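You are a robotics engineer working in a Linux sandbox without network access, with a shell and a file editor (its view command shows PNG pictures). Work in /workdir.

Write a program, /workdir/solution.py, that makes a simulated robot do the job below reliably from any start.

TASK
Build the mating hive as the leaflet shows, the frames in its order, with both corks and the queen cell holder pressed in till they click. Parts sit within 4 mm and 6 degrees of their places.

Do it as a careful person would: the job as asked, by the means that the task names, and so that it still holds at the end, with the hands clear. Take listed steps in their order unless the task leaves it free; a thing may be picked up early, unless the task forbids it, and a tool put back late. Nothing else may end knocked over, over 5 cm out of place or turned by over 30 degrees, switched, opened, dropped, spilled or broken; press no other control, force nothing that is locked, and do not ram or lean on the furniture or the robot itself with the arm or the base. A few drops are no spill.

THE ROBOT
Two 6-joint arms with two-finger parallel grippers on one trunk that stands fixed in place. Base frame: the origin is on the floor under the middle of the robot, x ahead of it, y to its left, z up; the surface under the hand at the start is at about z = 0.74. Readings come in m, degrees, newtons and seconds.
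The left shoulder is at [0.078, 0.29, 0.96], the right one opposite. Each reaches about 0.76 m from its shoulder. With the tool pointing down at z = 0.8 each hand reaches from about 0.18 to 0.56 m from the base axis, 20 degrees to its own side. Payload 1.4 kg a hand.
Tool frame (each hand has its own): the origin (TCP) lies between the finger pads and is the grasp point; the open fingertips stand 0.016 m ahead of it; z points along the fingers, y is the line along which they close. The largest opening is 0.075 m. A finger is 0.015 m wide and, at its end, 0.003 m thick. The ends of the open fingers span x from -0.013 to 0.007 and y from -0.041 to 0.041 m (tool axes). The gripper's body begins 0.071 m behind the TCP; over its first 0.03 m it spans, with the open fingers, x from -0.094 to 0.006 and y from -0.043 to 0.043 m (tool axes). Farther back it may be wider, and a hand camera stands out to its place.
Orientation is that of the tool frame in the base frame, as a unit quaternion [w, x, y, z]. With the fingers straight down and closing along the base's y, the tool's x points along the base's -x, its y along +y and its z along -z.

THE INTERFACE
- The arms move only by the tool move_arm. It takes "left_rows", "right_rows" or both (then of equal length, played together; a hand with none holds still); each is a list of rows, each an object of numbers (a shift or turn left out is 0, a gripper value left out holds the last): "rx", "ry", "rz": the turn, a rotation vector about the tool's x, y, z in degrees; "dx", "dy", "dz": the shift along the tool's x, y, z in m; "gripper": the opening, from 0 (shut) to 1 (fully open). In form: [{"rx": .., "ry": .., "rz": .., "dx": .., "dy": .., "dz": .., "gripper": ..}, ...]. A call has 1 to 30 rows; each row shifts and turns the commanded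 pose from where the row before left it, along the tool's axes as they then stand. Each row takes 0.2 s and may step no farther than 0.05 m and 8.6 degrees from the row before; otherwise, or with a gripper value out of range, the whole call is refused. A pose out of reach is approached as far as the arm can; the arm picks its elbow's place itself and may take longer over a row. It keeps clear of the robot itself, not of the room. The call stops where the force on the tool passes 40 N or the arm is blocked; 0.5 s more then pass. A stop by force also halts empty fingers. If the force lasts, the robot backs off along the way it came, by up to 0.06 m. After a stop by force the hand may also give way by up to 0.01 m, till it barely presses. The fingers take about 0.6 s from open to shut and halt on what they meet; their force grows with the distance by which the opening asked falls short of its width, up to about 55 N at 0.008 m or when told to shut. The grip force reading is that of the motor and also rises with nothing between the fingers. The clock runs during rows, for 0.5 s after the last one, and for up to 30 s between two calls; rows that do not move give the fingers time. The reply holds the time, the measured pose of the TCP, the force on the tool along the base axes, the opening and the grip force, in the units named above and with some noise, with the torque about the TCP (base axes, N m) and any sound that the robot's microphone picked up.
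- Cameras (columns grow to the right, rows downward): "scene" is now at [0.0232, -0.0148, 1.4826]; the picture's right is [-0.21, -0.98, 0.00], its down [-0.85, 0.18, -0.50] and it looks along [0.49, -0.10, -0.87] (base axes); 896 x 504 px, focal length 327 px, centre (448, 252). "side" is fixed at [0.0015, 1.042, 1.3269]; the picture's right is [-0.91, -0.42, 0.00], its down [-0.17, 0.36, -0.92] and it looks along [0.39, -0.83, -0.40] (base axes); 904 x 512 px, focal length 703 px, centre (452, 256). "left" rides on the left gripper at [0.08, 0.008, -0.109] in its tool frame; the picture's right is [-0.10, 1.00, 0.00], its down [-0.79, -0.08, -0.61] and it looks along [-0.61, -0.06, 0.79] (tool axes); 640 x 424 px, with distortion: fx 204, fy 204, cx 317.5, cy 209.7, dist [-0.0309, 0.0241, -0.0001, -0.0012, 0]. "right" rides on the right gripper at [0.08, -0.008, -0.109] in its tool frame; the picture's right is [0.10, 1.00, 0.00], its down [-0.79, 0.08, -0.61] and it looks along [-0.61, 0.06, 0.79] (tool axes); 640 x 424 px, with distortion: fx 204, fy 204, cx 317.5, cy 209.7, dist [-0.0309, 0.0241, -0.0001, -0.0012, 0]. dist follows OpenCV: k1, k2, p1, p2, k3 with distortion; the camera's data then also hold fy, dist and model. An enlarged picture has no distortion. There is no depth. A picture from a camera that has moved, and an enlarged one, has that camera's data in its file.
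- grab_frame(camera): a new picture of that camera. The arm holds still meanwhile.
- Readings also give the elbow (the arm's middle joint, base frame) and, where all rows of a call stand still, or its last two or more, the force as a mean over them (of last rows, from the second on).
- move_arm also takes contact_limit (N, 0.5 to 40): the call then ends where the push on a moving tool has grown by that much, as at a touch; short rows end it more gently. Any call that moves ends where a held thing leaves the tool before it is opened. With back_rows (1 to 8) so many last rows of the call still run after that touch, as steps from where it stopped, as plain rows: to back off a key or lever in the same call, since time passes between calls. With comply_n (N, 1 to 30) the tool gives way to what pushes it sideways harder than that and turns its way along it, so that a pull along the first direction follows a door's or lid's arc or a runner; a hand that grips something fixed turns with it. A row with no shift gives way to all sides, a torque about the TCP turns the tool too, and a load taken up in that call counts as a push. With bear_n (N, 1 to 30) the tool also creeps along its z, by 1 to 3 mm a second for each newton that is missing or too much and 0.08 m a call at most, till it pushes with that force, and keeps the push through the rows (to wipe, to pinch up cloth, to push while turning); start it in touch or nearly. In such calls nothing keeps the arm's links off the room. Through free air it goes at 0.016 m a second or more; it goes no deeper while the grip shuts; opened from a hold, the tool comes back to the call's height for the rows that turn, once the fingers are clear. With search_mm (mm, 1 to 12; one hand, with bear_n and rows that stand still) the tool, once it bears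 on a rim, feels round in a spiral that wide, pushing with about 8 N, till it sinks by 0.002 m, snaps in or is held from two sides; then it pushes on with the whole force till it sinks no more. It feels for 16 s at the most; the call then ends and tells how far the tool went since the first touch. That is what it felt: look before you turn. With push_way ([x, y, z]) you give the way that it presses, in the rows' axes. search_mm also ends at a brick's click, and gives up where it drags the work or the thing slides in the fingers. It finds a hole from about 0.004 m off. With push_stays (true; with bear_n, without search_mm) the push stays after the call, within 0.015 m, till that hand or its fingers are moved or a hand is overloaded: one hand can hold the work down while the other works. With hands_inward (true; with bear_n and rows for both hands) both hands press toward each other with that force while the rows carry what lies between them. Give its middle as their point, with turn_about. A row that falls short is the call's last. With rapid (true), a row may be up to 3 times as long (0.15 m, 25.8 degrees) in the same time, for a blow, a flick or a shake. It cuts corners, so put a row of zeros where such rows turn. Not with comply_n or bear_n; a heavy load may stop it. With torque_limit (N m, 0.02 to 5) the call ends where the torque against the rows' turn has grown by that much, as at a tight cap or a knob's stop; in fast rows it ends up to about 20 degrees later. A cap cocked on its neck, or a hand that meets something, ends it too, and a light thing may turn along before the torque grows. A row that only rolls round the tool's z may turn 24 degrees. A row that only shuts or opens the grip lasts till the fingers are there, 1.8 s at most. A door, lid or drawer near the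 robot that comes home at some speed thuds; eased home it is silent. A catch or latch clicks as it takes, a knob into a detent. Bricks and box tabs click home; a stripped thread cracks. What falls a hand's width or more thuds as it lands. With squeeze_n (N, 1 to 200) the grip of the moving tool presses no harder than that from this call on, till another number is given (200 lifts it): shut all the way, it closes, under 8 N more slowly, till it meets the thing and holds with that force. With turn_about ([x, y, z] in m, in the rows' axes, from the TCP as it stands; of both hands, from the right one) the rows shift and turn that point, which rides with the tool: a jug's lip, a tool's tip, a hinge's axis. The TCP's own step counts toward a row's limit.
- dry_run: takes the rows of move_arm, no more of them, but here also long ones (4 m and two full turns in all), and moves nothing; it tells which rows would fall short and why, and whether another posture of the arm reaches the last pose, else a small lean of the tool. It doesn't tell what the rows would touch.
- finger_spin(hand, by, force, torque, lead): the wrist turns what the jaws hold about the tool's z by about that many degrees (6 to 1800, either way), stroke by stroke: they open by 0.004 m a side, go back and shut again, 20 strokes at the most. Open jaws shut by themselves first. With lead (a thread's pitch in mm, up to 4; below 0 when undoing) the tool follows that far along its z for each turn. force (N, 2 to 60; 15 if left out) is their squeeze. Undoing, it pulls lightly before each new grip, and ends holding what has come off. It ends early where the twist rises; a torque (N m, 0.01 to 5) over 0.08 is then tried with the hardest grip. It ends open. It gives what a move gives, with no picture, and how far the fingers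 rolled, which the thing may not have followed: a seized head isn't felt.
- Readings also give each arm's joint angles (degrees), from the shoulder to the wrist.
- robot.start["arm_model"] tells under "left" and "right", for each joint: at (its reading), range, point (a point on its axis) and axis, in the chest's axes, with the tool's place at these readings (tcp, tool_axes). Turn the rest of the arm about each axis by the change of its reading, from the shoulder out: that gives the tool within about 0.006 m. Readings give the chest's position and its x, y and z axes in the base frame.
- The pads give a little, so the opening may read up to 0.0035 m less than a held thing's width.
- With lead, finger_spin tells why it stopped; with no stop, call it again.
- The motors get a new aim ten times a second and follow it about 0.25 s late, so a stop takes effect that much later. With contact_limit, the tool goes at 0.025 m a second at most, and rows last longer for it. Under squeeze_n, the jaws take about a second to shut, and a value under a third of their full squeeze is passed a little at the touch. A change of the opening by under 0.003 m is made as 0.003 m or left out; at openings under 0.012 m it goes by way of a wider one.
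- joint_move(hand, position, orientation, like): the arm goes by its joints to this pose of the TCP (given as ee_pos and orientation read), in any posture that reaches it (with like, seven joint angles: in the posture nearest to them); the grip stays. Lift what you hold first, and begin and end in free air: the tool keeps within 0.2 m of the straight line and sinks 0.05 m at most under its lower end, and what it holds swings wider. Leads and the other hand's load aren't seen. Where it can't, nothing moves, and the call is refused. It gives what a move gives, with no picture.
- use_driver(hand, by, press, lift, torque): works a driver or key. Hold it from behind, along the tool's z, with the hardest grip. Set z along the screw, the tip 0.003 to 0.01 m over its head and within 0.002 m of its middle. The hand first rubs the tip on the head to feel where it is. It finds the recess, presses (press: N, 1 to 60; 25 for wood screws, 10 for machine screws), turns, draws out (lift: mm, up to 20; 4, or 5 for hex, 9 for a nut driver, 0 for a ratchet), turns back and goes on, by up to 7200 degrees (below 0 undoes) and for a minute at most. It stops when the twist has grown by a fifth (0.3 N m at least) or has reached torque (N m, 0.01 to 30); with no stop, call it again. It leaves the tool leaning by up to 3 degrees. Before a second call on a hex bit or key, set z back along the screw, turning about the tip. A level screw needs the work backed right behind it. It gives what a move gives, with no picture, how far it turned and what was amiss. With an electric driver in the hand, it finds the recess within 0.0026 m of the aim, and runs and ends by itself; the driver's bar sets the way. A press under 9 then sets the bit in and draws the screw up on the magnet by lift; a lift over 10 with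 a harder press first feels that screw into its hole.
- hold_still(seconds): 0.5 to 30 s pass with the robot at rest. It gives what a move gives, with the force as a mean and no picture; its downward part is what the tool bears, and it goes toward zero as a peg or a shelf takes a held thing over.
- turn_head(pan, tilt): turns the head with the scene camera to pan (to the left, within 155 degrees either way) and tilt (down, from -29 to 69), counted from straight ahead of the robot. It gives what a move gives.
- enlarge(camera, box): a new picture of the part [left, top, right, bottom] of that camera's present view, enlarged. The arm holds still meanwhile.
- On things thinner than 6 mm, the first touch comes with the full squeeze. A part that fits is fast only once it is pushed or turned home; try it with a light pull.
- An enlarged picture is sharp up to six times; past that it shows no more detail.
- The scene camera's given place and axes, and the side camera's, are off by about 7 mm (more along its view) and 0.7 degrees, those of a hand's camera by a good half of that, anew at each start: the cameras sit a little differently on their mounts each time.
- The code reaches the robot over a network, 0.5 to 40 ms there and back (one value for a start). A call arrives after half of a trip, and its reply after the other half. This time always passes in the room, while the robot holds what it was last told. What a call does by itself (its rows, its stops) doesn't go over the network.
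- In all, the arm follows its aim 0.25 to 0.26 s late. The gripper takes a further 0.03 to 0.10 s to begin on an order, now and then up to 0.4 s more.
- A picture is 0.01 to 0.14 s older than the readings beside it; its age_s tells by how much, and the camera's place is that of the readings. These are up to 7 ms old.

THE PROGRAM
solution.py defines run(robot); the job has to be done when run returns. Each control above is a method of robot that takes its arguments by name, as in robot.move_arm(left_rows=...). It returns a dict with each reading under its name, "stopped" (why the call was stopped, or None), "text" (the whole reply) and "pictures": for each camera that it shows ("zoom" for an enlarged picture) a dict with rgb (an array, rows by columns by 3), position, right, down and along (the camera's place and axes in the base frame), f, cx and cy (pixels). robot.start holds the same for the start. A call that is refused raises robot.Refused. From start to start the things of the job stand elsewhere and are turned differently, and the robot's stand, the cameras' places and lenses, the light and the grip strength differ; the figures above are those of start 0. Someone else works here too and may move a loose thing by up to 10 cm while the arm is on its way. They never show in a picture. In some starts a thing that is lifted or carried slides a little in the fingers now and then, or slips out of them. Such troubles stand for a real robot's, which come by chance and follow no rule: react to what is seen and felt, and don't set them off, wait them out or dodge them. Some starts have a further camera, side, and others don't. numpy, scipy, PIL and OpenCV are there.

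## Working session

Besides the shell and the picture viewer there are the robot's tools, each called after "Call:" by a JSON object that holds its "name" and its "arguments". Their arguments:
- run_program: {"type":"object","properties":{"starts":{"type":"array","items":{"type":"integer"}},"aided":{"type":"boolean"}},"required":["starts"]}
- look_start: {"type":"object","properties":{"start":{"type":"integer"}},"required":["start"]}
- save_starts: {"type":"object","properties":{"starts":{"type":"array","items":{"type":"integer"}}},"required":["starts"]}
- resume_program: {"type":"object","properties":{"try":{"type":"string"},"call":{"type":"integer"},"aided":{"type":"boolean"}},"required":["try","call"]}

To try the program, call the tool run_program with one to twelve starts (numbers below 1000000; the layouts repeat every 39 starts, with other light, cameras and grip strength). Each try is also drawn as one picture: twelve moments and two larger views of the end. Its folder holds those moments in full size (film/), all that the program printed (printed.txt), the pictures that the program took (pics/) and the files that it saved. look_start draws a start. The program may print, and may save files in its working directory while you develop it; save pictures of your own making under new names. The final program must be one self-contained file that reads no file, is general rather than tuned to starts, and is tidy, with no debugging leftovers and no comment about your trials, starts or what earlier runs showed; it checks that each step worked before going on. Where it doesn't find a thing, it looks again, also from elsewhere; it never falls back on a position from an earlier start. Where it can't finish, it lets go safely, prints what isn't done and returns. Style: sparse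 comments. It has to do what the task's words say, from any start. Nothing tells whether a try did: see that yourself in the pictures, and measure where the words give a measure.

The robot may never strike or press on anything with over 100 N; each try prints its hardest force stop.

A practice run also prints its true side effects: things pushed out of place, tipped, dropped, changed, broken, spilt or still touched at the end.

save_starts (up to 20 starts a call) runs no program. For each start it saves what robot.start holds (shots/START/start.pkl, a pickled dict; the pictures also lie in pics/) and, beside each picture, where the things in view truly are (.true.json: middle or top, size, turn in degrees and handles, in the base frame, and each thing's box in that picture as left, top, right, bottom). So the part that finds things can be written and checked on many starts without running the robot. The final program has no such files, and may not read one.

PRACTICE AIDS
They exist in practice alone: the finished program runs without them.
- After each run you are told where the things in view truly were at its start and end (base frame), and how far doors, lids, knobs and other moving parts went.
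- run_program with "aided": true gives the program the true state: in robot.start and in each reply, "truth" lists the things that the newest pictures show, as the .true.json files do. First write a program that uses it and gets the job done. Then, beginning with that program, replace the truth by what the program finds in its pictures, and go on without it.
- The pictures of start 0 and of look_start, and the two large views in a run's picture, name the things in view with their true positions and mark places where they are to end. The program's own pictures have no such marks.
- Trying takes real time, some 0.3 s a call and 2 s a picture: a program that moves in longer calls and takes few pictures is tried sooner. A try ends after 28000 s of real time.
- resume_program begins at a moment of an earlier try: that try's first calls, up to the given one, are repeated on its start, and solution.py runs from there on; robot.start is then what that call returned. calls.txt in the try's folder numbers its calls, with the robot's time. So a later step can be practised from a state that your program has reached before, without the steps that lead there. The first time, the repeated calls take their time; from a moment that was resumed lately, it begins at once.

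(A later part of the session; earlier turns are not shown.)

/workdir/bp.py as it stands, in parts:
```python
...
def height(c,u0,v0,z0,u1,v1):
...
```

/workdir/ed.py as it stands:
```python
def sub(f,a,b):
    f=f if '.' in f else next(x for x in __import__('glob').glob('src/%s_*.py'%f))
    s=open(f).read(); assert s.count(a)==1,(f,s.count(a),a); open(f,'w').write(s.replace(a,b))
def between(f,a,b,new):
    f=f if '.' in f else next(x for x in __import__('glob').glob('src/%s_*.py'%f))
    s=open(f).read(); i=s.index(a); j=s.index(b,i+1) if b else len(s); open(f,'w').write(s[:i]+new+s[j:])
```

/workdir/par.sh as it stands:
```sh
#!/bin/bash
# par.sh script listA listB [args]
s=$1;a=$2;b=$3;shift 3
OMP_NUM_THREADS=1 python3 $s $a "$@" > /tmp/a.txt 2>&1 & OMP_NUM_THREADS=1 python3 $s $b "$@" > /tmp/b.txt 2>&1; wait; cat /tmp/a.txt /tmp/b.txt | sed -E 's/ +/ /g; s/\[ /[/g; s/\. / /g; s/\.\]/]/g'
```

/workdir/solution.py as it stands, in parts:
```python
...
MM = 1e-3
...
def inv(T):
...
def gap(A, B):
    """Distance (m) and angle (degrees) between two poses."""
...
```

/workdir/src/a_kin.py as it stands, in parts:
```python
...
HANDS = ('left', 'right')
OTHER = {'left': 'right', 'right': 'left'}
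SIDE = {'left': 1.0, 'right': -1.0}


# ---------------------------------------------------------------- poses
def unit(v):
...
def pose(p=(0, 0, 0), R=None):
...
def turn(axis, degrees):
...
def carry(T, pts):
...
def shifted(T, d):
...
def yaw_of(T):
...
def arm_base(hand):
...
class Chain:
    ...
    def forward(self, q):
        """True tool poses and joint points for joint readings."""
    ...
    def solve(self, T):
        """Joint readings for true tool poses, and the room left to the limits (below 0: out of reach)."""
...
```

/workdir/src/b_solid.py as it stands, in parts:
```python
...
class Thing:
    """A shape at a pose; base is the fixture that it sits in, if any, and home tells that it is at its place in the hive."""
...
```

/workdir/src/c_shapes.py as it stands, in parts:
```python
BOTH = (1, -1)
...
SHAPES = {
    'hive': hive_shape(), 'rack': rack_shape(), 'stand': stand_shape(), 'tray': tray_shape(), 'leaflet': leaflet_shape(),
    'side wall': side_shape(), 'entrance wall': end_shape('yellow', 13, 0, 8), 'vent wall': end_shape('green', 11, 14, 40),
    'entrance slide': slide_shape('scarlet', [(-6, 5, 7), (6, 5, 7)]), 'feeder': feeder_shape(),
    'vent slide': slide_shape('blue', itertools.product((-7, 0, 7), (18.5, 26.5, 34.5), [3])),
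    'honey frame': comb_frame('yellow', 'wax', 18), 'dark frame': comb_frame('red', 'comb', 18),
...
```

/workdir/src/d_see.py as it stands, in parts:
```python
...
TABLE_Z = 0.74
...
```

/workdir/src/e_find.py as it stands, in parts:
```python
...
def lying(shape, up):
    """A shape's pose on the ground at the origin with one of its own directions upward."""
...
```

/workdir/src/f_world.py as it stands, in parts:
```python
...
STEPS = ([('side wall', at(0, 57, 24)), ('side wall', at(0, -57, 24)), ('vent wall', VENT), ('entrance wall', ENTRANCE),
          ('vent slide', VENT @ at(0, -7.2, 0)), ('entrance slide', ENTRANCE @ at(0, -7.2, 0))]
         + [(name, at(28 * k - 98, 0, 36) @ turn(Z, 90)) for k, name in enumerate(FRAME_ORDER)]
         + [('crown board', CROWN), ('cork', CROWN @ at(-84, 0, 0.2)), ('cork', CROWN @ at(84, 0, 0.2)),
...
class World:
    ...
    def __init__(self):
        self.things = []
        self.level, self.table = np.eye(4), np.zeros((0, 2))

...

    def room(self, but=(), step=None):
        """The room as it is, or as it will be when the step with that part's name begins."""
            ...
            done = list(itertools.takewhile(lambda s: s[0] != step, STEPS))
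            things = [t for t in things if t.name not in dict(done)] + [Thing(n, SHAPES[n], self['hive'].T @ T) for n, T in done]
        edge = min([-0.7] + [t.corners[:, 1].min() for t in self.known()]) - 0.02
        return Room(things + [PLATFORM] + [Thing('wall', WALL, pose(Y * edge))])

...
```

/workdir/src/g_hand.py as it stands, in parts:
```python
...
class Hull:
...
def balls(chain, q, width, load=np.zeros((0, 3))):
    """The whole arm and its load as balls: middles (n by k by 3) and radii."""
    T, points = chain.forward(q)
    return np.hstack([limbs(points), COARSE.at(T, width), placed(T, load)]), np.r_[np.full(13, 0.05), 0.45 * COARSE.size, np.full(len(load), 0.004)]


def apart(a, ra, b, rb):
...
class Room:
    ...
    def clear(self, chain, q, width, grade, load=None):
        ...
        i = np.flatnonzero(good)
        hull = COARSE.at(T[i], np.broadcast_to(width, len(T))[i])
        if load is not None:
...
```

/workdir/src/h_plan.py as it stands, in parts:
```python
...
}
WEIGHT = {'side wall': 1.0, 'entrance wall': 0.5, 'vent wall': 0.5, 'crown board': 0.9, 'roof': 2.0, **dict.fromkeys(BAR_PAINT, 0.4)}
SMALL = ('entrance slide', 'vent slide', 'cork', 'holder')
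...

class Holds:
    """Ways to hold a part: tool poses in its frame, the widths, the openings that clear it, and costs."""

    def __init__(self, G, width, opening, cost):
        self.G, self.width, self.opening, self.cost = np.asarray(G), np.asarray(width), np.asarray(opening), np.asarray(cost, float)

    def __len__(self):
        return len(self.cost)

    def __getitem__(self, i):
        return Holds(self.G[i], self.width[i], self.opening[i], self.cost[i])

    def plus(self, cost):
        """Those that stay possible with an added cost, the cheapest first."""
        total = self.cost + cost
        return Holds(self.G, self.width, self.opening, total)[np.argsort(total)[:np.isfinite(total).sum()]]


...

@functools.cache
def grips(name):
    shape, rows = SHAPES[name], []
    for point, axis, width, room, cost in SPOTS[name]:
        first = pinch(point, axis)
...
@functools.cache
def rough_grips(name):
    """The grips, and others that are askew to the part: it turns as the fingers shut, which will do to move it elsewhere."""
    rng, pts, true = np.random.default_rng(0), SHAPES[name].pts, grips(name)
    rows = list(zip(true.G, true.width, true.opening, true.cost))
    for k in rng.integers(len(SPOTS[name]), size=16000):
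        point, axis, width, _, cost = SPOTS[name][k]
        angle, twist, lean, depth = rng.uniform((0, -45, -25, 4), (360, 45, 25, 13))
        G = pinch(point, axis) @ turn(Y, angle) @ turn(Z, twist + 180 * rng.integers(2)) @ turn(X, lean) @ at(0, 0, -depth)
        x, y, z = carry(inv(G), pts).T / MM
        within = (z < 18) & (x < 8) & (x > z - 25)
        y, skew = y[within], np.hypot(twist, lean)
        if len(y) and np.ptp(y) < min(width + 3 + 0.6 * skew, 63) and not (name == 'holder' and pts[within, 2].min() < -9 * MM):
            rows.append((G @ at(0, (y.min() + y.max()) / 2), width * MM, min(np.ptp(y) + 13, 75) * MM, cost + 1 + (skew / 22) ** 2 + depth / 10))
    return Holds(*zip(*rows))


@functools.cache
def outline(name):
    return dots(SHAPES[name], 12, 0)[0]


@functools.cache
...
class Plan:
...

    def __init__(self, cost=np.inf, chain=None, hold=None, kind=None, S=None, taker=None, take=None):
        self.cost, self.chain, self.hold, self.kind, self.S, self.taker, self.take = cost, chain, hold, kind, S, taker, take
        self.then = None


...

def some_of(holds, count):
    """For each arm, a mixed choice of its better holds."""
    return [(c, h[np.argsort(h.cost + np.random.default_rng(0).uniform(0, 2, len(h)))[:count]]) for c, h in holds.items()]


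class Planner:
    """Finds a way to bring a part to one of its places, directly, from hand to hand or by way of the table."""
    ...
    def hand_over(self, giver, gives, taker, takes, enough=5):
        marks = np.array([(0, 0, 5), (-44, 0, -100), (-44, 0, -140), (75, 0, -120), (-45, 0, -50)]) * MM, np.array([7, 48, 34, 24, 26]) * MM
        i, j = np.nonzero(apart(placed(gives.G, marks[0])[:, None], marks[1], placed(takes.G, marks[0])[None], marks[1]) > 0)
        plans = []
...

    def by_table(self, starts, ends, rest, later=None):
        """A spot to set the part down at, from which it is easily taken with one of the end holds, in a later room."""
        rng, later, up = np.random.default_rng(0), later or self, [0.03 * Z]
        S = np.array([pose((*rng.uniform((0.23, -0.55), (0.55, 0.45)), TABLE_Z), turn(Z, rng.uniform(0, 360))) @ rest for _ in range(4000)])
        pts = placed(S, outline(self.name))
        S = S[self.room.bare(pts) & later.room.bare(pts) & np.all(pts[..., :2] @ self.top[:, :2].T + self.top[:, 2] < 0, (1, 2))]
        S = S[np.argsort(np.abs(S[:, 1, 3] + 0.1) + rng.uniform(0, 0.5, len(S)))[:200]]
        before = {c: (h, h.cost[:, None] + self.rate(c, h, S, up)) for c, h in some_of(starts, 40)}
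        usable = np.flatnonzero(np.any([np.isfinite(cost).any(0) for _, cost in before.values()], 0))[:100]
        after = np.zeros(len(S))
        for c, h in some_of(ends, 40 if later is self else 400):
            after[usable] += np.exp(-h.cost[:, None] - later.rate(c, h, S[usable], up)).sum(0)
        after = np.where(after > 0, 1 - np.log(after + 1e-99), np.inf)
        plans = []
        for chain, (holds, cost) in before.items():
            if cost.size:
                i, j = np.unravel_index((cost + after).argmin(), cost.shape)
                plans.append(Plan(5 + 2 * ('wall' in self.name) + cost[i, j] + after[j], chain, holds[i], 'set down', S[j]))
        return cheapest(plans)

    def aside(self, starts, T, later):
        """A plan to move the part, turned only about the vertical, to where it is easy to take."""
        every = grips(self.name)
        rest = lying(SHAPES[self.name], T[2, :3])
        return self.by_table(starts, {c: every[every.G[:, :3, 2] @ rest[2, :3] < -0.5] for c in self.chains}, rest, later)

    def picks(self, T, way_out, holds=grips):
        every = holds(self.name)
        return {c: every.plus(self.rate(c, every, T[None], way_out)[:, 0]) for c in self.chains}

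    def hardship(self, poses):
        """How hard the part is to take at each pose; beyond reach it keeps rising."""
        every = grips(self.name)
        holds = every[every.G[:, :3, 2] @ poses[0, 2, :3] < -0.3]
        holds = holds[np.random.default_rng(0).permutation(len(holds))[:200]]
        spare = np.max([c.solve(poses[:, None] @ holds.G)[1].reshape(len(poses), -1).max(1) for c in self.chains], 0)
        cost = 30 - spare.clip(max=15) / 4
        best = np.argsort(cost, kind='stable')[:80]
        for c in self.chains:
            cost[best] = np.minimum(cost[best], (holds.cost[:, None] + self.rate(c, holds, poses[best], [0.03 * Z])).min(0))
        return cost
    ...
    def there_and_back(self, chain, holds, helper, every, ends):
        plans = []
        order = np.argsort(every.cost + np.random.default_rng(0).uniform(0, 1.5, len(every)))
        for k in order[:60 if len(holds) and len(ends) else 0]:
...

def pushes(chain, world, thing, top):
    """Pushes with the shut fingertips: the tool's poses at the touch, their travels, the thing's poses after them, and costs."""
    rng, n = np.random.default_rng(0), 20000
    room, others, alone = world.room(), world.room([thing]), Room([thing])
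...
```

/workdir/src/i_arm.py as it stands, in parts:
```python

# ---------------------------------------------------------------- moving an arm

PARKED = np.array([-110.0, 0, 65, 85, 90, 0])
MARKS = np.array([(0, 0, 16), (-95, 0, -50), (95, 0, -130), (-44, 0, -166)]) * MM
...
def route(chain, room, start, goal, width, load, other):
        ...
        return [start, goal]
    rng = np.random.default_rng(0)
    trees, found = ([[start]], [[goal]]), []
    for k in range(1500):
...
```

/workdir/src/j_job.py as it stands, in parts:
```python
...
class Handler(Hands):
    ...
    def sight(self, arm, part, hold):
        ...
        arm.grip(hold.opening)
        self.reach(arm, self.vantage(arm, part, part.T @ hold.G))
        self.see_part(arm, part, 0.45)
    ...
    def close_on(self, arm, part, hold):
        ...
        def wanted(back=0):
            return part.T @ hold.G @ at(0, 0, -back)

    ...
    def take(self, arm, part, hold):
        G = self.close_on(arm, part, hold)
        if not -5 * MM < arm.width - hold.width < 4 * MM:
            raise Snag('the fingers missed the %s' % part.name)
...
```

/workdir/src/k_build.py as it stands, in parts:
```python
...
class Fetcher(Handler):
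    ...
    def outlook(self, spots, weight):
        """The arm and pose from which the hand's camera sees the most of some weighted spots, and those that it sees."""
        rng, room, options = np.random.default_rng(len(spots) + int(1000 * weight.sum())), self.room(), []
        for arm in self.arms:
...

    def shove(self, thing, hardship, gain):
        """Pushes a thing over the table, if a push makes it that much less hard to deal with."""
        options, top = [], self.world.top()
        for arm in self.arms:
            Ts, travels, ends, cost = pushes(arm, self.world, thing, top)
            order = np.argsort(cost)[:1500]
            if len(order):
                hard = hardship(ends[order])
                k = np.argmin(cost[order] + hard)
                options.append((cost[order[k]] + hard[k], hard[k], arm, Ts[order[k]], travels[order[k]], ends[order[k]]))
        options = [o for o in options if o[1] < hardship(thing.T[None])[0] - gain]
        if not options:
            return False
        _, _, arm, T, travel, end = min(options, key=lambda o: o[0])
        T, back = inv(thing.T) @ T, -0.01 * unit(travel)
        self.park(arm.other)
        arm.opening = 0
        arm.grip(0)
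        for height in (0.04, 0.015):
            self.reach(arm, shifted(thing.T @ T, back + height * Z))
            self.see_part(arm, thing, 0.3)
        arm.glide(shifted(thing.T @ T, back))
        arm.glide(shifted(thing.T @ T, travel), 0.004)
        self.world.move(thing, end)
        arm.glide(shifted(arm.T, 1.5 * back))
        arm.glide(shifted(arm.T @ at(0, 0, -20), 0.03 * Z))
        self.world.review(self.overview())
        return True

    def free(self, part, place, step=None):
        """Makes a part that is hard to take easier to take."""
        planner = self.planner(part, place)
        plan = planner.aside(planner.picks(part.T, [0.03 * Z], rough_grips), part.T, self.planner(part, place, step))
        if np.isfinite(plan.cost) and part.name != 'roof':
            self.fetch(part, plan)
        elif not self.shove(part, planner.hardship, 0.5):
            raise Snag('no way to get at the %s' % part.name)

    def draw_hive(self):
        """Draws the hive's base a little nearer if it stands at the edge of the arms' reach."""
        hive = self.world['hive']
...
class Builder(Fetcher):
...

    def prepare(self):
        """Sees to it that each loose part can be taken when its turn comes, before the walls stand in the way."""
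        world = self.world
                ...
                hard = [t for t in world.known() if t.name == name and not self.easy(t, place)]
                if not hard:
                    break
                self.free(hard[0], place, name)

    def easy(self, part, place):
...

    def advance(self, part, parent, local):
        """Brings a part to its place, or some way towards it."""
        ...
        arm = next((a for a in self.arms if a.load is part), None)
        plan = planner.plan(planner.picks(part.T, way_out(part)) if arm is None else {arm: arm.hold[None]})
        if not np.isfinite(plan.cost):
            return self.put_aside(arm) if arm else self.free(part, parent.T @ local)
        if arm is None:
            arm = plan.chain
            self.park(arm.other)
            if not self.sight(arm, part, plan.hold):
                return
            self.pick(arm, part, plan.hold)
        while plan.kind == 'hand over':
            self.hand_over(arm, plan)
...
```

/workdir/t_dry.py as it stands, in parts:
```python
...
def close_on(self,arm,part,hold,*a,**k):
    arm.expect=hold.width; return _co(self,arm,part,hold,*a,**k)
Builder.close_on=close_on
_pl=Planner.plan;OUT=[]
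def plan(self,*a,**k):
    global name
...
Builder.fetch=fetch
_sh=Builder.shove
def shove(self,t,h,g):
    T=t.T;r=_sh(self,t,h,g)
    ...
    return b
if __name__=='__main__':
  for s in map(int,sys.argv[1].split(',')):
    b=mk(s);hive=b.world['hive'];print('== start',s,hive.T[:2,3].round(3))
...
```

```bash
cd /workdir; free -g | head -2; cat > /tmp/e2.py <<'E'
from ed import *
sub('a',"SIDE = {'left': 1.0, 'right': -1.0}\n","SIDE = {'left': 1.0, 'right': -1.0}\nRNG = np.random.default_rng(0)\n")
sub('a',"OTHER = {'left': 'right', 'right': 'left'}\n","")
sub('g','''        T, points = chain.forward(q)
        arm = limbs(points)
        grades = np.array(self.GRADES)[np.broadcast_to(grade, len(T))]
''','''        width, grade = np.broadcast_to(width, len(q)), np.broadcast_to(grade, len(q))
        if len(q) > 500:
            return np.concatenate([self.clear(chain, *[a[k:k + 500] for a in (q, width, grade)], load) for k in range(0, len(q), 500)])
        T, points = chain.forward(q)
        arm, grades = limbs(points), np.array(self.GRADES)[grade]
''')
sub('g',"COARSE.at(T[i], np.broadcast_to(width, len(T))[i])","COARSE.at(T[i], width[i])")
between('h','class Holds:','    def plus','''class Holds:
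    """Ways to hold a part: tool poses in its frame, widths, openings that clear it, costs, and the poses before the fingers shut."""

    def __init__(self, G, width, opening, cost, A=None):
        self.G, self.width, self.opening, self.cost = np.asarray(G), np.asarray(width), np.asarray(opening), np.asarray(cost, float)
        self.A = self.G if A is None else np.asarray(A)

    def __len__(self):
        return len(self.cost)

    def __getitem__(self, i):
        return Holds(self.G[i], self.width[i], self.opening[i], self.cost[i], self.A[i])

    def askew(self):
        return Holds(self.A, self.width, self.opening, self.cost)

''')
sub('h',"return Holds(self.G, self.width, self.opening, total)[","return Holds(self.G, self.width, self.opening, total, self.A)[")
sub('h',"WEIGHT = {'side wall'","""# Where a thing can be pinched only to drag it.
HANDLES = {'roof': [((x * s, 0, 62), Y, 20, 9, 0) for x in (100, 135) for s in BOTH],
           'hive': [((123 * s, 55 * t, z), X, 26, 9, z / 30) for s in BOTH for t in BOTH for z in (65, 90, 114)]}
WEIGHT = {'side wall'""")
sub('h','''def grips(name):
    shape, rows = SHAPES[name], []
    for point, axis, width, room, cost in SPOTS[name]:''','''def grips(name, dragging=False):
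    shape, rows = SHAPES[name], []
    for point, axis, width, room, cost in SPOTS.get(name, []) + HANDLES.get(name, []) * dragging:''')
between('h','def rough_grips','@functools.cache\ndef outline','''def rough_grips(name):
    """The grips, and others that are askew to the part, so that it turns as the fingers shut."""
    rng, pts, true = np.random.default_rng(0), SHAPES[name].pts, grips(name)
    rows = list(zip(true.G, true.width, true.opening, true.cost, true.G))
    if name not in SMALL:
        for (G, width, opening, cost, _), lean in itertools.product(list(rows), (-7, -3.5, 3.5, 7)):
            rows.append((G, width, opening + 2 * MM, cost + abs(lean) / 3, G @ at(0, 0, 4) @ turn(X, lean) @ at(0, 0, -4)))
    for k in rng.integers(len(SPOTS[name]), size=16000 * (name in SMALL)):
        point, axis, width, _, cost = SPOTS[name][k]
        angle, twist, lean, depth = rng.uniform((0, -45, -25, 4), (360, 45, 25, 13))
        G = pinch(point, axis) @ turn(Y, angle) @ turn(Z, twist + 180 * rng.integers(2)) @ turn(X, lean) @ at(0, 0, -depth)
        x, y, z = carry(inv(G), pts).T / MM
        within = (z < 18) & (x < 8) & (x > z - 25)
        y, skew = y[within], np.hypot(twist, lean)
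        if len(y) and np.ptp(y) < min(width + 3 + 0.6 * skew, 63) and not (name == 'holder' and pts[within, 2].min() < -9 * MM):
            G = G @ at(0, (y.min() + y.max()) / 2)
            rows.append((G, width * MM, min(np.ptp(y) + 13, 75) * MM, cost + 1 + (skew / 22) ** 2 + depth / 10, G))
    return Holds(*zip(*rows))


''')
sub('h',"np.random.default_rng(0).uniform(0, 2, len(h))","RNG.uniform(0, 2, len(h))")
sub('h',"np.random.default_rng(0).uniform(0, 1.5, len(every))","RNG.uniform(0, 1.5, len(every))")
between('h','    def by_table(self','    def plan(self','''    def by_table(self, starts, ends, rest, later=None):
        """A spot to set the part down at, from which it is easily taken with one of the end holds, also in a later room."""
        taker, up = later or self, [0.03 * Z]
        S = np.array([pose((*RNG.uniform((0.23, -0.55), (0.55, 0.45)), TABLE_Z), turn(Z, RNG.uniform(0, 360))) @ rest for _ in range(5000)])
        pts = placed(S, outline(self.name))
        S = S[self.room.bare(pts) & taker.room.bare(pts) & np.all(pts[..., :2] @ self.top[:, :2].T + self.top[:, 2] < 0, (1, 2))]
        S = S[np.argsort(np.abs(S[:, 1, 3] + 0.05) + RNG.uniform(0, 0.5, len(S)))[:400]]
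        before = {c: (h, h.cost[:, None] + self.rate(c, h, S, up)) for c, h in some_of(starts, 30)}
        usable = np.flatnonzero(np.any([np.isfinite(cost).any(0) for _, cost in before.values()], 0))[:120]
        ease = np.zeros((2, len(S)))
        ease[:, usable] = [np.exp(-h.cost[:, None] - taker.rate(c, h, S[usable], up)).sum(0) for c, h in some_of(ends, 250 if later else 40)]
        after = -np.log(ease + 0.01).sum(0) if later else 1 - np.log(ease.sum(0) + 1e-99)
        after[ease.sum(0) == 0] = np.inf
        plans = []
        for chain, (holds, cost) in before.items():
            if cost.size:
                i, j = np.unravel_index((cost + after).argmin(), cost.shape)
                plans.append(Plan(5 + 2 * ('wall' in self.name) + cost[i, j] + after[j], chain, holds[i], 'set down', S[j]))
        return cheapest(plans)

    def aside(self, starts, T, later):
        """A plan to set the part down, as it lies at T, where it is easy to take."""
        every, rest = grips(self.name), lying(SHAPES[self.name], T[2, :3])
        return self.by_table(starts, dict.fromkeys(self.chains, every[every.G[:, :3, 2] @ rest[2, :3] < -0.5]), rest, later)

    def picks(self, T, way_out, every=None):
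        every = every or grips(self.name)
        return {c: every.plus(self.rate(c, every.askew(), T[None], way_out)[:, 0]) for c in self.chains}

    def hardship(self, poses):
        """How hard the part is to take at each pose; beyond reach it keeps rising."""
        every = grips(self.name, True)
        holds = every[every.G[:, :3, 2] @ poses[0, 2, :3] < -0.3]
        holds = holds[np.random.default_rng(0).permutation(len(holds))[:250]]
        spare = np.max([[c.solve(S @ holds.G)[1].max() for S in poses] for c in self.chains], 0)
        cost = 30 - spare.clip(max=15) / 4
        best = np.argsort(cost, kind='stable')[:120]
        for c in self.chains:
            cost[best] = np.minimum(cost[best], (holds.cost[:, None] + self.rate(c, holds, poses[best], [0.03 * Z])).min(0))
        return cost

''')
between('h','\n\ndef pushes(',None,'''

class Slider(Planner):
    """Finds ways to move a thing over the table. Each is a plan with the tool's pose at its end."""

    def __init__(self, chains, world, thing):
        super().__init__(chains, world.room([thing]), thing.name, [], [], world.top())
        self.thing, self.whole = thing, world.room()

    def moved(self, shifts, angles):
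        S = np.tile(self.thing.T, (len(angles), 1, 1))
        R, centre = Rotation.from_rotvec(np.outer(angles, Z)).as_matrix(), self.thing.centre
        S[:, :3, :3], S[:, :3, 3] = R @ S[0, :3, :3], centre + shifts + R @ (S[0, :3, 3] - centre)
        return S

    def risk(self, S):
        """The cost of running the thing into others or near the table's edge."""
        crowded = np.mean(self.room.height[tuple(self.room.cell(placed(S, outline(self.name))).T)].T > 0, 1)
        over = np.max(S[:, :2, 3] @ self.top[:, :2].T + self.top[:, 2], 1) + 0.3 * self.thing.shape.radius
        return 60 * crowded + 200 * over.clip(0)

    def drags(self, chain):
        holds = self.picks(self.thing.T, [], grips(self.name, True))[chain]
        holds = some_of({chain: holds}, 16)[0][1]
        if not len(holds):
            return []
        shifts = RNG.normal(0, 0.035, (900, 3)) * RNG.choice([1, 2], (900, 1)) * (1, 1, 0) - 0.03 * X
        angles = RNG.normal(0, 1, 900) * RNG.choice([0, 0.06, 0.35], 900)
        S, half = self.moved(shifts, angles), self.moved(shifts / 2, angles / 2)
        cost = holds.cost[:, None] + 0.2 * (self.rate(chain, holds, S, []) + self.rate(chain, holds, half, []))
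        total = 0.2 * cost.min(0) + np.maximum(self.risk(S), self.risk(half)) + 10 * np.linalg.norm(shifts, axis=1) + np.abs(angles)
        return [Plan(c, chain, holds[i], 'drag', T, end=T @ holds.G[i]) for c, i, T in zip(total, cost.argmin(0), S) if np.isfinite(c)]

    def pushes(self, chain):
        thing, n = self.thing, 20000
        high, blur = (5, 2) if self.name in SMALL else (10, 6)
        solid = Room([thing]).height > 10 * high
        soft = cv2.GaussianBlur(solid.astype(np.float32), (0, 0), blur)
        rim = RNG.choice(np.argwhere(~solid & (soft > 0.4)), n)
        inward = np.dstack(np.gradient(soft))[tuple(rim.T)] @ (1, 1j)
        inward /= np.abs(inward)
        touch, way = (rim * MM + Room.LOW) @ (1, 1j), inward * np.exp(1j * RNG.uniform(-0.5, 0.5, n))

        # Plane vectors are complex numbers here. The thing slides and turns under a tip that doesn't slip.
        spread, wanted = 0.8 * thing.shape.radius, RNG.uniform(0.015, 0.13, n)
        shift, angle, travel = np.zeros(n, complex), np.zeros(n), np.zeros(n)
        for _ in range(65):
            lever = 1j * (touch - complex(*thing.centre[:2])) * np.exp(1j * angle) / spread
            force = way - lever * (lever * way.conj()).real / (1 + np.abs(lever) ** 2)
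            step = 2 * MM * (travel < wanted) * (np.abs(np.angle(force / inward / np.exp(1j * angle))) < 0.6)
            shift, angle, travel = shift + force * step, angle + (lever * force.conj()).real / spread * step, travel + step

        def flat(c):
            return np.column_stack([c.real, c.imag, np.zeros(n)])

        outward = touch - complex(*arm_base(chain.hand)[:2])
        lean = flat(-1j * outward / np.abs(outward)) * RNG.uniform(-0.3, 1.1, (n, 1)) + RNG.normal(0, 0.25, (n, 3))
        T = np.tile(np.eye(4), (n, 1, 1))
        T[:, :3, :3] = (Rotation.from_rotvec(lean) * Rotation.from_rotvec(np.outer(RNG.uniform(0, 2 * np.pi, n), Z))).as_matrix() * (-1, 1, -1)
        T[:, :3, 3] = flat(touch - 7 * MM * inward) + Z * (TABLE_Z + (high + 1) * MM) - 0.016 * T[:, :3, 2]
        i, back, travel = np.flatnonzero(travel > 0.01), flat(-0.01 * way), flat(way * (travel + 7 * MM))
        for d, room, grade in ((travel, self.room, 0), (0 * back, self.whole, 0), (back, self.whole, 0), (back + 0.04 * Z, self.whole, 1),
                               (travel / 2, self.room, 0)):
            Ts = T[i]
            Ts[:, :3, 3] += d[i]
            q, spare = chain.solve(Ts)
            i = i[spare > 3][room.clear(chain, q[spare > 3], 0, grade)]
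        i = i[:1500]
        S = self.moved(flat(shift), angle)[i]
        cost = 3 + self.risk(S) + 10 * np.linalg.norm(travel[i], axis=1) + T[i, 2, 2]
        return [Plan(c, chain, Holds(inv(thing.T) @ A, 0, 0, 0), 'push', end_pose, end=shifted(A, d))
                for c, A, end_pose, d in zip(cost, T[i], S, travel[i])]

    def best(self, hardship, gain):
        """The best way that makes the thing less hard to deal with, by gain at least."""
        now = hardship(self.thing.T[None])[0]
        for ways in (self.drags, self.pushes):
            plans = sorted((p for chain in self.chains for p in ways(chain)), key=lambda p: p.cost)
            for plan, hard in zip(plans, hardship(np.array([p.S for p in plans])) if plans else ()):
                plan.cost += hard if hard < now - gain else np.inf
            if np.isfinite(cheapest(plans).cost):
                break
        return cheapest(plans)
''')
sub('h',"S=None, taker=None, take=None):","S=None, taker=None, take=None, end=None):")
sub('h',"        self.then = None\n","        self.end, self.then = end, None\n")
sub('i',"    rng = np.random.default_rng(0)\n","")
s=open('src/i_arm.py').read().replace('rng.','RNG.');open('src/i_arm.py','w').write(s)
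sub('j',"self.vantage(arm, part, part.T @ hold.G)","self.vantage(arm, part, part.T @ hold.A)")
sub('j',"return part.T @ hold.G @ at(0, 0, -back)","return part.T @ hold.A @ at(0, 0, -back)")
sub('j','''        G = self.close_on(arm, part, hold)
''','''        G = hold.G @ inv(hold.A) @ self.close_on(arm, part, hold)
''')
sub('k',"        rng, room, options = np.random.default_rng(len(spots) + int(1000 * weight.sum())), self.room(), []","        room, options = self.room(), []")
s=open('src/k_build.py').read().replace('rng.','RNG.');open('src/k_build.py','w').write(s)
between('k','    def shove(self','\n\n# ------','''    def shove(self, thing, hardship, gain):
        """Drags or pushes a thing over the table, if that makes it less hard to deal with."""
        plan = Slider(self.arms, self.world, thing).best(hardship, gain)
        if not np.isfinite(plan.cost):
            return False
        arm, hold, first = plan.chain, plan.hold, thing.T
        self.park(arm.other)
        if not self.sight(arm, thing, hold):
            return True
        if plan.kind == 'drag':
            self.close_on(arm, thing, hold)
            arm.glide(shifted(arm.T, 3 * MM * Z))
            arm.glide(shifted(plan.end, 3 * MM * Z), 0.005)
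            arm.glide(shifted(arm.T, -2 * MM * Z))
            arm.grip(hold.width + 2 * MM, hold.opening)
        else:
            back = -0.01 * unit((plan.end - first @ hold.A)[:3, 3])
            self.reach(arm, shifted(thing.T @ hold.A, back + 0.02 * Z))
            self.see_part(arm, thing, 0.3)
            arm.glide(shifted(thing.T @ hold.A, back))
            arm.glide(thing.T @ inv(first) @ plan.end, 0.004)
            arm.glide(shifted(arm.T, back + 0.01 * Z))
        self.world.move(thing, plan.S)
        arm.glide(arm.T @ at(0, 0, -STAND_OFF))
        self.world.review(self.overview())
        return True

    def free(self, part, place, step=None):
        """Does something to make a part easier to take. Tells whether there was anything to do."""
        planner = self.planner(part, place)
        if part.name in SMALL:
            plan = planner.aside(planner.picks(part.T, [0.03 * Z], rough_grips(part.name)), part.T, self.planner(part, place, step))
            if np.isfinite(plan.cost):
                self.fetch(part, plan)
                return True
        return part.base is None and self.shove(part, planner.hardship, 1)

    def draw_hive(self):
        """Draws the hive's base a little nearer if it stands at the edge of the arms' reach."""
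        ends = np.array([(-0.14, 0, 0), (0.14, 0, 0)])
        wanted = carry(self.first_place, ends) - X * np.clip(self.first_place[0, 3] - 0.54, 0, 0.044)
        for _ in range(5 * bool(self.first_place[0, 3] > 0.552)):
            if not self.shove(self.world['hive'], lambda S: np.linalg.norm(placed(S, ends) - wanted, axis=(1, 2)) / MM, 6):
                break
''')
sub('k','''                if not hard:
                    break
                self.free(hard[0], place, name)
''','''                if not any(self.free(part, place, name) for part in hard):
                    break
''')
between('k',"        plan = planner.plan(planner.picks(part.T, way_out(part)) if arm is None","        if arm is None:\n            arm = plan.chain",'''        plan = planner.plan(planner.picks(part.T, way_out(part)) if arm is None else {arm: arm.hold[None]})
        if arm is None and part.name not in SMALL and plan.cost > 14:
            plan = cheapest([plan, planner.plan(planner.picks(part.T, way_out(part), rough_grips(part.name)))])
        if not np.isfinite(plan.cost):
            if arm is not None:
                return self.put_aside(arm)
            if not self.free(part, parent.T @ local):
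                raise Snag('no way to get at the %s' % part.name)
            return
''')
E
PYTHONPATH=. python3 /tmp/e2.py; sed -i "s/    arm.expect=hold.width; return/    arm.expect=hold.width; return/; s/^_sh=Builder.shove/_be=Slider.best\ndef best(s,*a):\n    p=_be(s,*a);OUT.append(str(p.kind));return p\nSlider.best=best\n_sh=Builder.shove/" t_dry.py; time ./par.sh t_dry.py 2,3,5,6 8,9,15,17 | cut -c1-600
```

```text
               total        used        free      shared  buff/cache   available
Mem:               3           0           3           0           0           3
== start 2 [0.49 -0.14]
prepare FETCH cork [600 -261]->[262 -112] R(0,0,14)y set down 5.0 h5.2 > push > noshove cork > push > noshove cork 14 4 8s 
cork NONE > FETCH cork [621 -8]->[250 -190] L(-1,3,17)x set down 4.3 h3.6 > R(-1,-1,18)y place 1.8 t15 r22 34 11 2s 
== start 3 [0.45 -0.15]
prepare FETCH vent slide [210 -258]->[382 -349] R(2,4,42)x set down 12.1 h5.0 > FETCH entrance slide [336 -99]->[238 35] L(0,0,40)x set down 3.9 h1.2 > FETCH holder [195 -415]->[229 -126] R(5,3,8)y set down 8.8 h3.2 > FETCH holder [231 -129]->[233 -145] R(4,0,8)y set down 4.6 h0.7 58 17 12s 
== start 5 [0.49 -0.28]
prepare FETCH cork [606 -369]->[321 -135] R(-1,2,17)x set down 2.0 h1.9 14 4 4s 
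roof NONE > NONE > push > SHOVE roof [659 -717] [25 32] -9deg 76.9>67.2 > NONE > NONE > push > SHOVE roof [684 -685] [68 52] -22deg 67.2>33.6 > NONE > NONE > push > SHOVE roof [752 -633] [74 24] -19deg 33.6>11.2 > NONE > NONE > drag > SHOVE roof [825 -609] [-32 15] -0deg 11.2>8.7 > NONE > NONE > drag > SHOVE roof [794 -594] [-51 3] -0deg 8.7>6.5 > NONE > R(-37,0,60)y set down 18.5 > R(0,0,62)y place 3.0 t14 r6 86 26 12s 
== start 6 [0.57 -0.19]
prepare drag > SHOVE hive [573 -192] [-35 1] -0deg 46.4>3.0 > push > noshove hive > push > noshove cork > push > noshove cork > FETCH holder [697 -222]->[346 -143] R(4,-1,6)y set down 9.6 h5.9 27 7 21s 
cork NONE > None > noshove cork 0 0 1s FAIL no way to get at the cork @['advance']
cork NONE > None > noshove cork 0 0 1s FAIL no way to get at the cork @['advance']
== start 8 [0.44 -0.14]
prepare FETCH vent slide [567 -161]->[343 58] R(0,4,40)x set down 4.0 h1.6 > FETCH entrance slide [212 -116]->[247 -362] R(2,-2,53)x set down 7.9 h4.5 27 8 8s 
== start 9 [0.6 -0.19]
prepare drag > SHOVE hive [604 -188] [-45 3] -0deg 62.2>4.8 > push > noshove hive 13 3 16s 
roof NONE > NONE > push > SHOVE roof [714 -566] [39 -8] +11deg 50.7>40.9 > NONE > NONE > push > SHOVE roof [753 -574] [18 -66] +17deg 40.9>10.3 > NONE > NONE > drag > SHOVE roof [771 -640] [-38 16] +9deg 10.3>6.8 > NONE > NONE > drag > SHOVE roof [733 -624] [-31 12] +0deg 6.8>2.8 > NONE > NONE > push > noshove roof 47 10 16s FAIL no way to get at the roof @['advance']
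== start 15 [0.44 -0.08]
prepare FETCH vent slide [556 -7]->[250 -302] R(0,-4,55)x set down 3.4 h1.1 > FETCH entrance slide [234 -133]->[339 -277] R(2,1,53)x set down 8.7 h4.2 > push > SHOVE holder [216 -13] [-4 13] -19deg 26.2>3.4 36 10 10s 
== start 17 [0.54 -0.18]
prepare None > noshove entrance slide > FETCH cork [650 -206]->[309 -202] R(0,0,14)x set down 1.0 h0.6 > FETCH holder [281 72]->[277 -107] R(6,0,8)y set down 5.0 h3.0 27 9 7s 
entrance slide NONE > None > noshove entrance slide 0 0 1s FAIL no way to get at the entrance slide @['advance']
real	2m8.111s
user	4m3.422s
sys	0m6.498s
```

```bash
cd /workdir; cat > /tmp/e3.py <<'E'
from ed import *
sub('f',"        self.things = []\n        self.level","        self.things, self.site = [], None\n        self.level")
sub('f','''            things = [t for t in things if t.name not in dict(done)] + [Thing(n, SHAPES[n], self['hive'].T @ T) for n, T in done]
''','''            done.append(('hive', np.eye(4)))
            things = [t for t in things if t.name not in dict(done)] + [Thing(n, SHAPES[n], self.place(T)) for n, T in done]
''')
sub('f','''    def room(self, but''','''    def place(self, local):
        """Where a place in the hive will be once the hive stands at its site."""
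        return (self['hive'].T if self.site is None else self.site) @ local

    def room(self, but''')
sub('h','''        crowded = np.mean(self.room.height[tuple(self.room.cell(placed(S, outline(self.name))).T)].T > 0, 1)
''','''        height = self.room.height[tuple(self.room.cell(placed(S, outline(self.name))).T)].T
        crowded = np.mean((height > 0) - 0.8 * (height > 5000), 1)
''')
sub('h','''        cost = 30 - spare.clip(max=15) / 4
        best = np.argsort(cost, kind='stable')[:120]
        for c in self.chains:
            cost[best] = np.minimum(cost[best], (holds.cost[:, None] + self.rate(c, holds, poses[best], [0.03 * Z])).min(0))
        return cost
''','''        far = 120 * (np.min([np.linalg.norm(poses[:, :3, 3] - arm_base(c.hand), axis=1) for c in self.chains], 0) - 0.55).clip(0)
        cost = 30 - spare.clip(max=15) / 4
        best = np.argsort(cost + far, kind='stable')[:120]
        for c in self.chains:
            cost[best] = np.minimum(cost[best], (holds.cost[:, None] + self.rate(c, holds, poses[best], [0.03 * Z])).min(0))
        return cost + far
''')
sub('h','''        every, rest = grips(self.name), lying(SHAPES[self.name], T[2, :3])
        return self.by_table(starts, dict.fromkeys(self.chains, every[every.G[:, :3, 2] @ rest[2, :3] < -0.5]), rest, later)
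''','''        rest = lying(SHAPES[self.name], T[2, :3])
        ends = later.ends() if self.name in PRESSED else dict.fromkeys(self.chains, grips(self.name))
        return self.by_table(starts, {c: h[h.G[:, :3, 2] @ rest[2, :3] < -0.4] for c, h in ends.items()}, rest, later)

    def ends(self):
        every = grips(self.name)
        return {c: every.plus(self.rate(c, every, self.places, self.way_in).min(1)) for c in self.chains}
''')
sub('h','''        every = grips(self.name)
        ends = {c: every.plus(self.rate(c, every, self.places, self.way_in).min(1)) for c in self.chains}
        other =''','''        every, ends = grips(self.name), self.ends()
        other =''')
sub('h',"RNG.uniform((0.23, -0.55)","RNG.uniform((0.245, -0.55)")
between('k','    def draw_hive(self','\n\n# ------','''    def shift_hive(self, hardship, gain):
        """Moves the hive so that it is less hard to deal with, but never far from where it stood."""
        def bounded(S):
            return hardship(S) + [1000 * (shift > 0.047 or angle > 20) for shift, angle in (gap(T, self.first_place) for T in S)]

        return self.shove(self.world['hive'], bounded, gain)

    def easy(self, part, place):
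        planner = self.planner(part, place, part.name)
        picks = planner.picks(part.T, way_out(part))
        return sum(np.sum(h.cost < 4) for h in picks.values()) > 3 and np.isfinite(planner.plan(picks).cost)

    def sort_out(self, up_to=1.0):
        """Moves the small parts that won't be easy to take when their turn comes. Returns those that stay hard."""
        stuck = []
        for name, local in {name: local for name, local in STEPS if name in SMALL}.items():
            place = self.world.place(local)
            for _ in range(4):
                hard = [t for t in self.world.known() if t.name == name and t.centre[0] < up_to and not self.easy(t, place)]
                if not any(self.free(part, place, name) for part in hard):
                    stuck += hard
                    break
        return stuck

    def prepare(self):
        """Sees to it that the parts and their places can be got at, before the walls stand in the way."""
        world, x = self.world, self.first_place[0, 3]
        self.scan(list(DEPTH))
        if x > 0.552 or any(t.centre[0] > x for t in self.sort_out()):
            world.site, ends = shifted(self.first_place, -0.043 * X), np.array([0.14 * X, -0.14 * X])
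            self.sort_out(x)
            for _ in range(4):
                if not self.shift_hive(lambda S: np.linalg.norm(placed(S, ends) - carry(world.site, ends), axis=(1, 2)) / MM, 7):
                    break
            world.site = None
            self.sort_out()
''')
between('k','''    def prepare(self):
        """Sees to it that each''','    def advance','')
sub('k','''            if not self.free(part, parent.T @ local):
                raise''','''            if any(planner.ends().values()):
                done = self.free(part, parent.T @ local)
            else:
                done = self.shift_hive(lambda S: planner.hardship(S @ inv(self.world['hive'].T) @ parent.T @ local), 1)
            if not done:
                raise''')
E
PYTHONPATH=. python3 /tmp/e3.py; time ./par.sh t_dry.py 3,5,6,0,1,4 9,17,7,10,11 | cut -c1-600
```

```text
== start 3 [0.45 -0.15]
prepare FETCH vent slide [210 -258]->[295 -9] R(0,-1,54)x set down 9.7 h4.3 > FETCH entrance slide [336 -99]->[291 -286] R(0,0,40)x set down 8.1 h1.2 > FETCH holder [195 -415]->[343 -310] R(4,1,9)y set down 20.9 h6.2 39 12 11s 
== start 5 [0.49 -0.28]
prepare FETCH cork [606 -369]->[270 -172] R(-1,2,17)x set down 9.9 h1.9 14 4 5s 
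roof NONE > NONE > push > noshove roof 0 0 1s FAIL no way to get at the roof @['advance']
== start 6 [0.57 -0.19]
prepare FETCH cork [462 -100]->[346 -156] R(0,0,14)x set down 9.6 h1.4 > drag > SHOVE hive [573 -192] [-42 1] -0deg 60.8>2.9 > push > noshove hive > FETCH holder [697 -222]->[347 -84] R(4,-1,6)y set down 18.2 h5.9 40 11 23s 
== start 0 [0.54 -0.13]
== start 1 [0.44 -0.18]
prepare FETCH cork [563 -114]->[279 -375] R(0,0,14)x set down 7.9 h0.4 > None > noshove holder 14 4 5s 
holder NONE > None > noshove holder 0 0 2s FAIL no way to get at the holder @['advance']
== start 4 [0.44 -0.25]
prepare FETCH entrance slide [307 -164]->[334 -524] R(0,0,40)x set down 8.1 h1.4 > FETCH cork [333 -318]->[342 -429] R(0,0,18)x set down 8.9 h0.7 26 8 7s 
== start 9 [0.6 -0.19]
prepare drag > SHOVE hive [604 -188] [-41 -3] -0deg 60.8>4.5 > push > noshove hive 14 3 18s 
entrance wall NONE > NONE 0 0 1s FAIL no way to get at the entrance wall @['advance']
roof NONE > NONE > push > SHOVE roof [714 -566] [9 -84] +20deg 73.4>38.6 > NONE > NONE > drag > SHOVE roof [723 -650] [-247 76] +0deg 38.6>0.8 > NONE > NONE > push > noshove roof 24 5 15s FAIL no way to get at the roof @['advance']
== start 17 [0.54 -0.18]
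prepare None > noshove entrance slide > FETCH cork [650 -206]->[374 -347] R(0,0,14)x set down 9.0 h0.6 > FETCH holder [281 72]->[302 -291] R(6,0,8)y set down 14.1 h3.0 > drag > SHOVE hive [542 -181] [-43 2] -0deg 60.8>3.3 > push > noshove hive > FETCH entrance slide [656 -311]->[302 -251] R(-1,1,41)x set down 8.1 h4.9 56 16 29s 
== start 7 [0.49 -0.14]
prepare FETCH vent slide [642 -143]->[265 -165] R(0,-2,51)x set down 2.3 h1.0 > FETCH holder [378 -163]->[302 -341] R(4,0,8)y set down 11.8 h0.7 27 8 5s 
== start 10 [0.54 -0.19]
prepare FETCH holder [432 -92]->[314 -399] R(3,-1,7)y set down 18.3 h5.9 14 4 2s 
== start 11 [0.45 -0.09]
prepare FETCH vent slide [291 -238]->[269 -228] R(0,1,54)x set down 4.4 h2.3 > FETCH holder [203 -129]->[367 -332] R(5,3,8)y set down 15.6 h3.2 27 9 4s ./par.sh: line 5:  4946 Killed                     OMP_NUM_THREADS=1 python3 $s $a "$@" > /tmp/a.txt 2>&1

real	8m4.425s
user	4m59.288s
sys	3m18.526s
```

```bash
cd /workdir; cat > /tmp/e4.py <<'E'
from ed import *
sub('h',"        i, j = np.nonzero(apart(placed(gives.G","        gives, takes = some_of(gives, 500), some_of(takes, 800)\n        i, j = np.nonzero(apart(placed(gives.G")
between('h','def some_of','class Planner','''def some_of(holds, count):
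    """A mixed choice of the better holds."""
    return holds[np.argsort(holds.cost + RNG.uniform(0, 2, len(holds)))[:count]]


''')
sub('h',"before = {c: (h, h.cost[:, None] + self.rate(c, h, S, up)) for c, h in some_of(starts, 30)}","starts, ends = [{c: some_of(h, n) for c, h in some.items()} for some, n in ((starts, 30), (ends, 250 if later else 40))]\n        before = {c: h.cost[:, None] + self.rate(c, h, S, up) for c, h in starts.items()}")
sub('h',"for _, cost in before.values()]","for cost in before.values()]")
sub('h',"for c, h in some_of(ends, 250 if later else 40)]","for c, h in ends.items()]")
sub('h',"for chain, (holds, cost) in before.items():","for chain, cost in before.items():")
sub('h',"after[j], chain, holds[i], 'set down'","after[j], chain, starts[chain][i], 'set down'")
sub('h','''        holds = self.picks(self.thing.T, [], grips(self.name, True))[chain]
        holds = some_of({chain: holds}, 16)[0][1]
''','''        holds = some_of(self.picks(self.thing.T, [], grips(self.name, True))[chain], 16)
''')
sub('h','''        pts = placed(S, outline(self.name))
        S = S[self.room.bare(pts) & taker.room.bare(pts) & np.all(pts[..., :2] @ self.top[:, :2].T + self.top[:, 2] < 0, (1, 2))]
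''','''        for some in (outline(self.name)[::10], outline(self.name)):
            pts = placed(S, some)
            S = S[self.room.bare(pts) & taker.room.bare(pts) & np.all(pts[..., :2] @ self.top[:, :2].T + self.top[:, 2] < 0, (1, 2))]
''')
E
PYTHONPATH=. python3 /tmp/e4.py; cat > t_tmp.py <<'E'
exec(open('t_dry.py').read().split("if __name__=='__main__':\n  for s")[0])
import matplotlib; matplotlib.use('Agg'); import matplotlib.pyplot as plt
b=mk(5);w=b.world;hive=w['hive']
for nm,P in STEPS[:-1]:
    p=[t for t in w.things if t.name==nm and not t.home][0];p.T=hive.T@P;p.base=hive;p.home=True
roof=w['roof'];sl=Slider(b.arms,w,roof);pl=b.planner(roof,hive.T@STEPS[-1][1])
ps=sl.pushes(b.arms[1]);print(len(ps))
h=pl.hardship(np.array([p.S for p in ps]));print(pl.hardship(roof.T[None]))
fig,ax=plt.subplots(figsize=(9,8));ax.imshow(w.room().height.clip(0,1500),extent=(-.95,.6,.1,.95),origin='lower',cmap='Greys')
A=np.array([roof.T@p.hold.A@at(0,0,16) for p in ps]);E=np.array([p.end@at(0,0,16) for p in ps])
o=np.argsort(-h)[::3]
q=ax.quiver(A[o,1,3],A[o,0,3],(E-A)[o,1,3],(E-A)[o,0,3],h[o],angles='xy',scale_units='xy',scale=1,width=.002);plt.colorbar(q)
ax.plot(w.table[:,1],w.table[:,0],'r');ax.set_xlim(0,-.95);plt.savefig('v/m.png',dpi=90)
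for k in np.argsort(h)[:5]: print(h[k].round(1),round(ps[k].cost,1),A[k,:2,3].round(2),(E-A)[k,:2,3].round(2),ps[k].S[:2,3].round(2),round(yaw_of(ps[k].S)-yaw_of(roof.T)))
E
python3 t_tmp.py
```

```text
Traceback (most recent call last):
  File "/workdir/t_tmp.py", line 2, in <module>
    import matplotlib; matplotlib.use('Agg'); import matplotlib.pyplot as plt
    ^^^^^^^^^^^^^^^^^
ModuleNotFoundError: No module named 'matplotlib'
```

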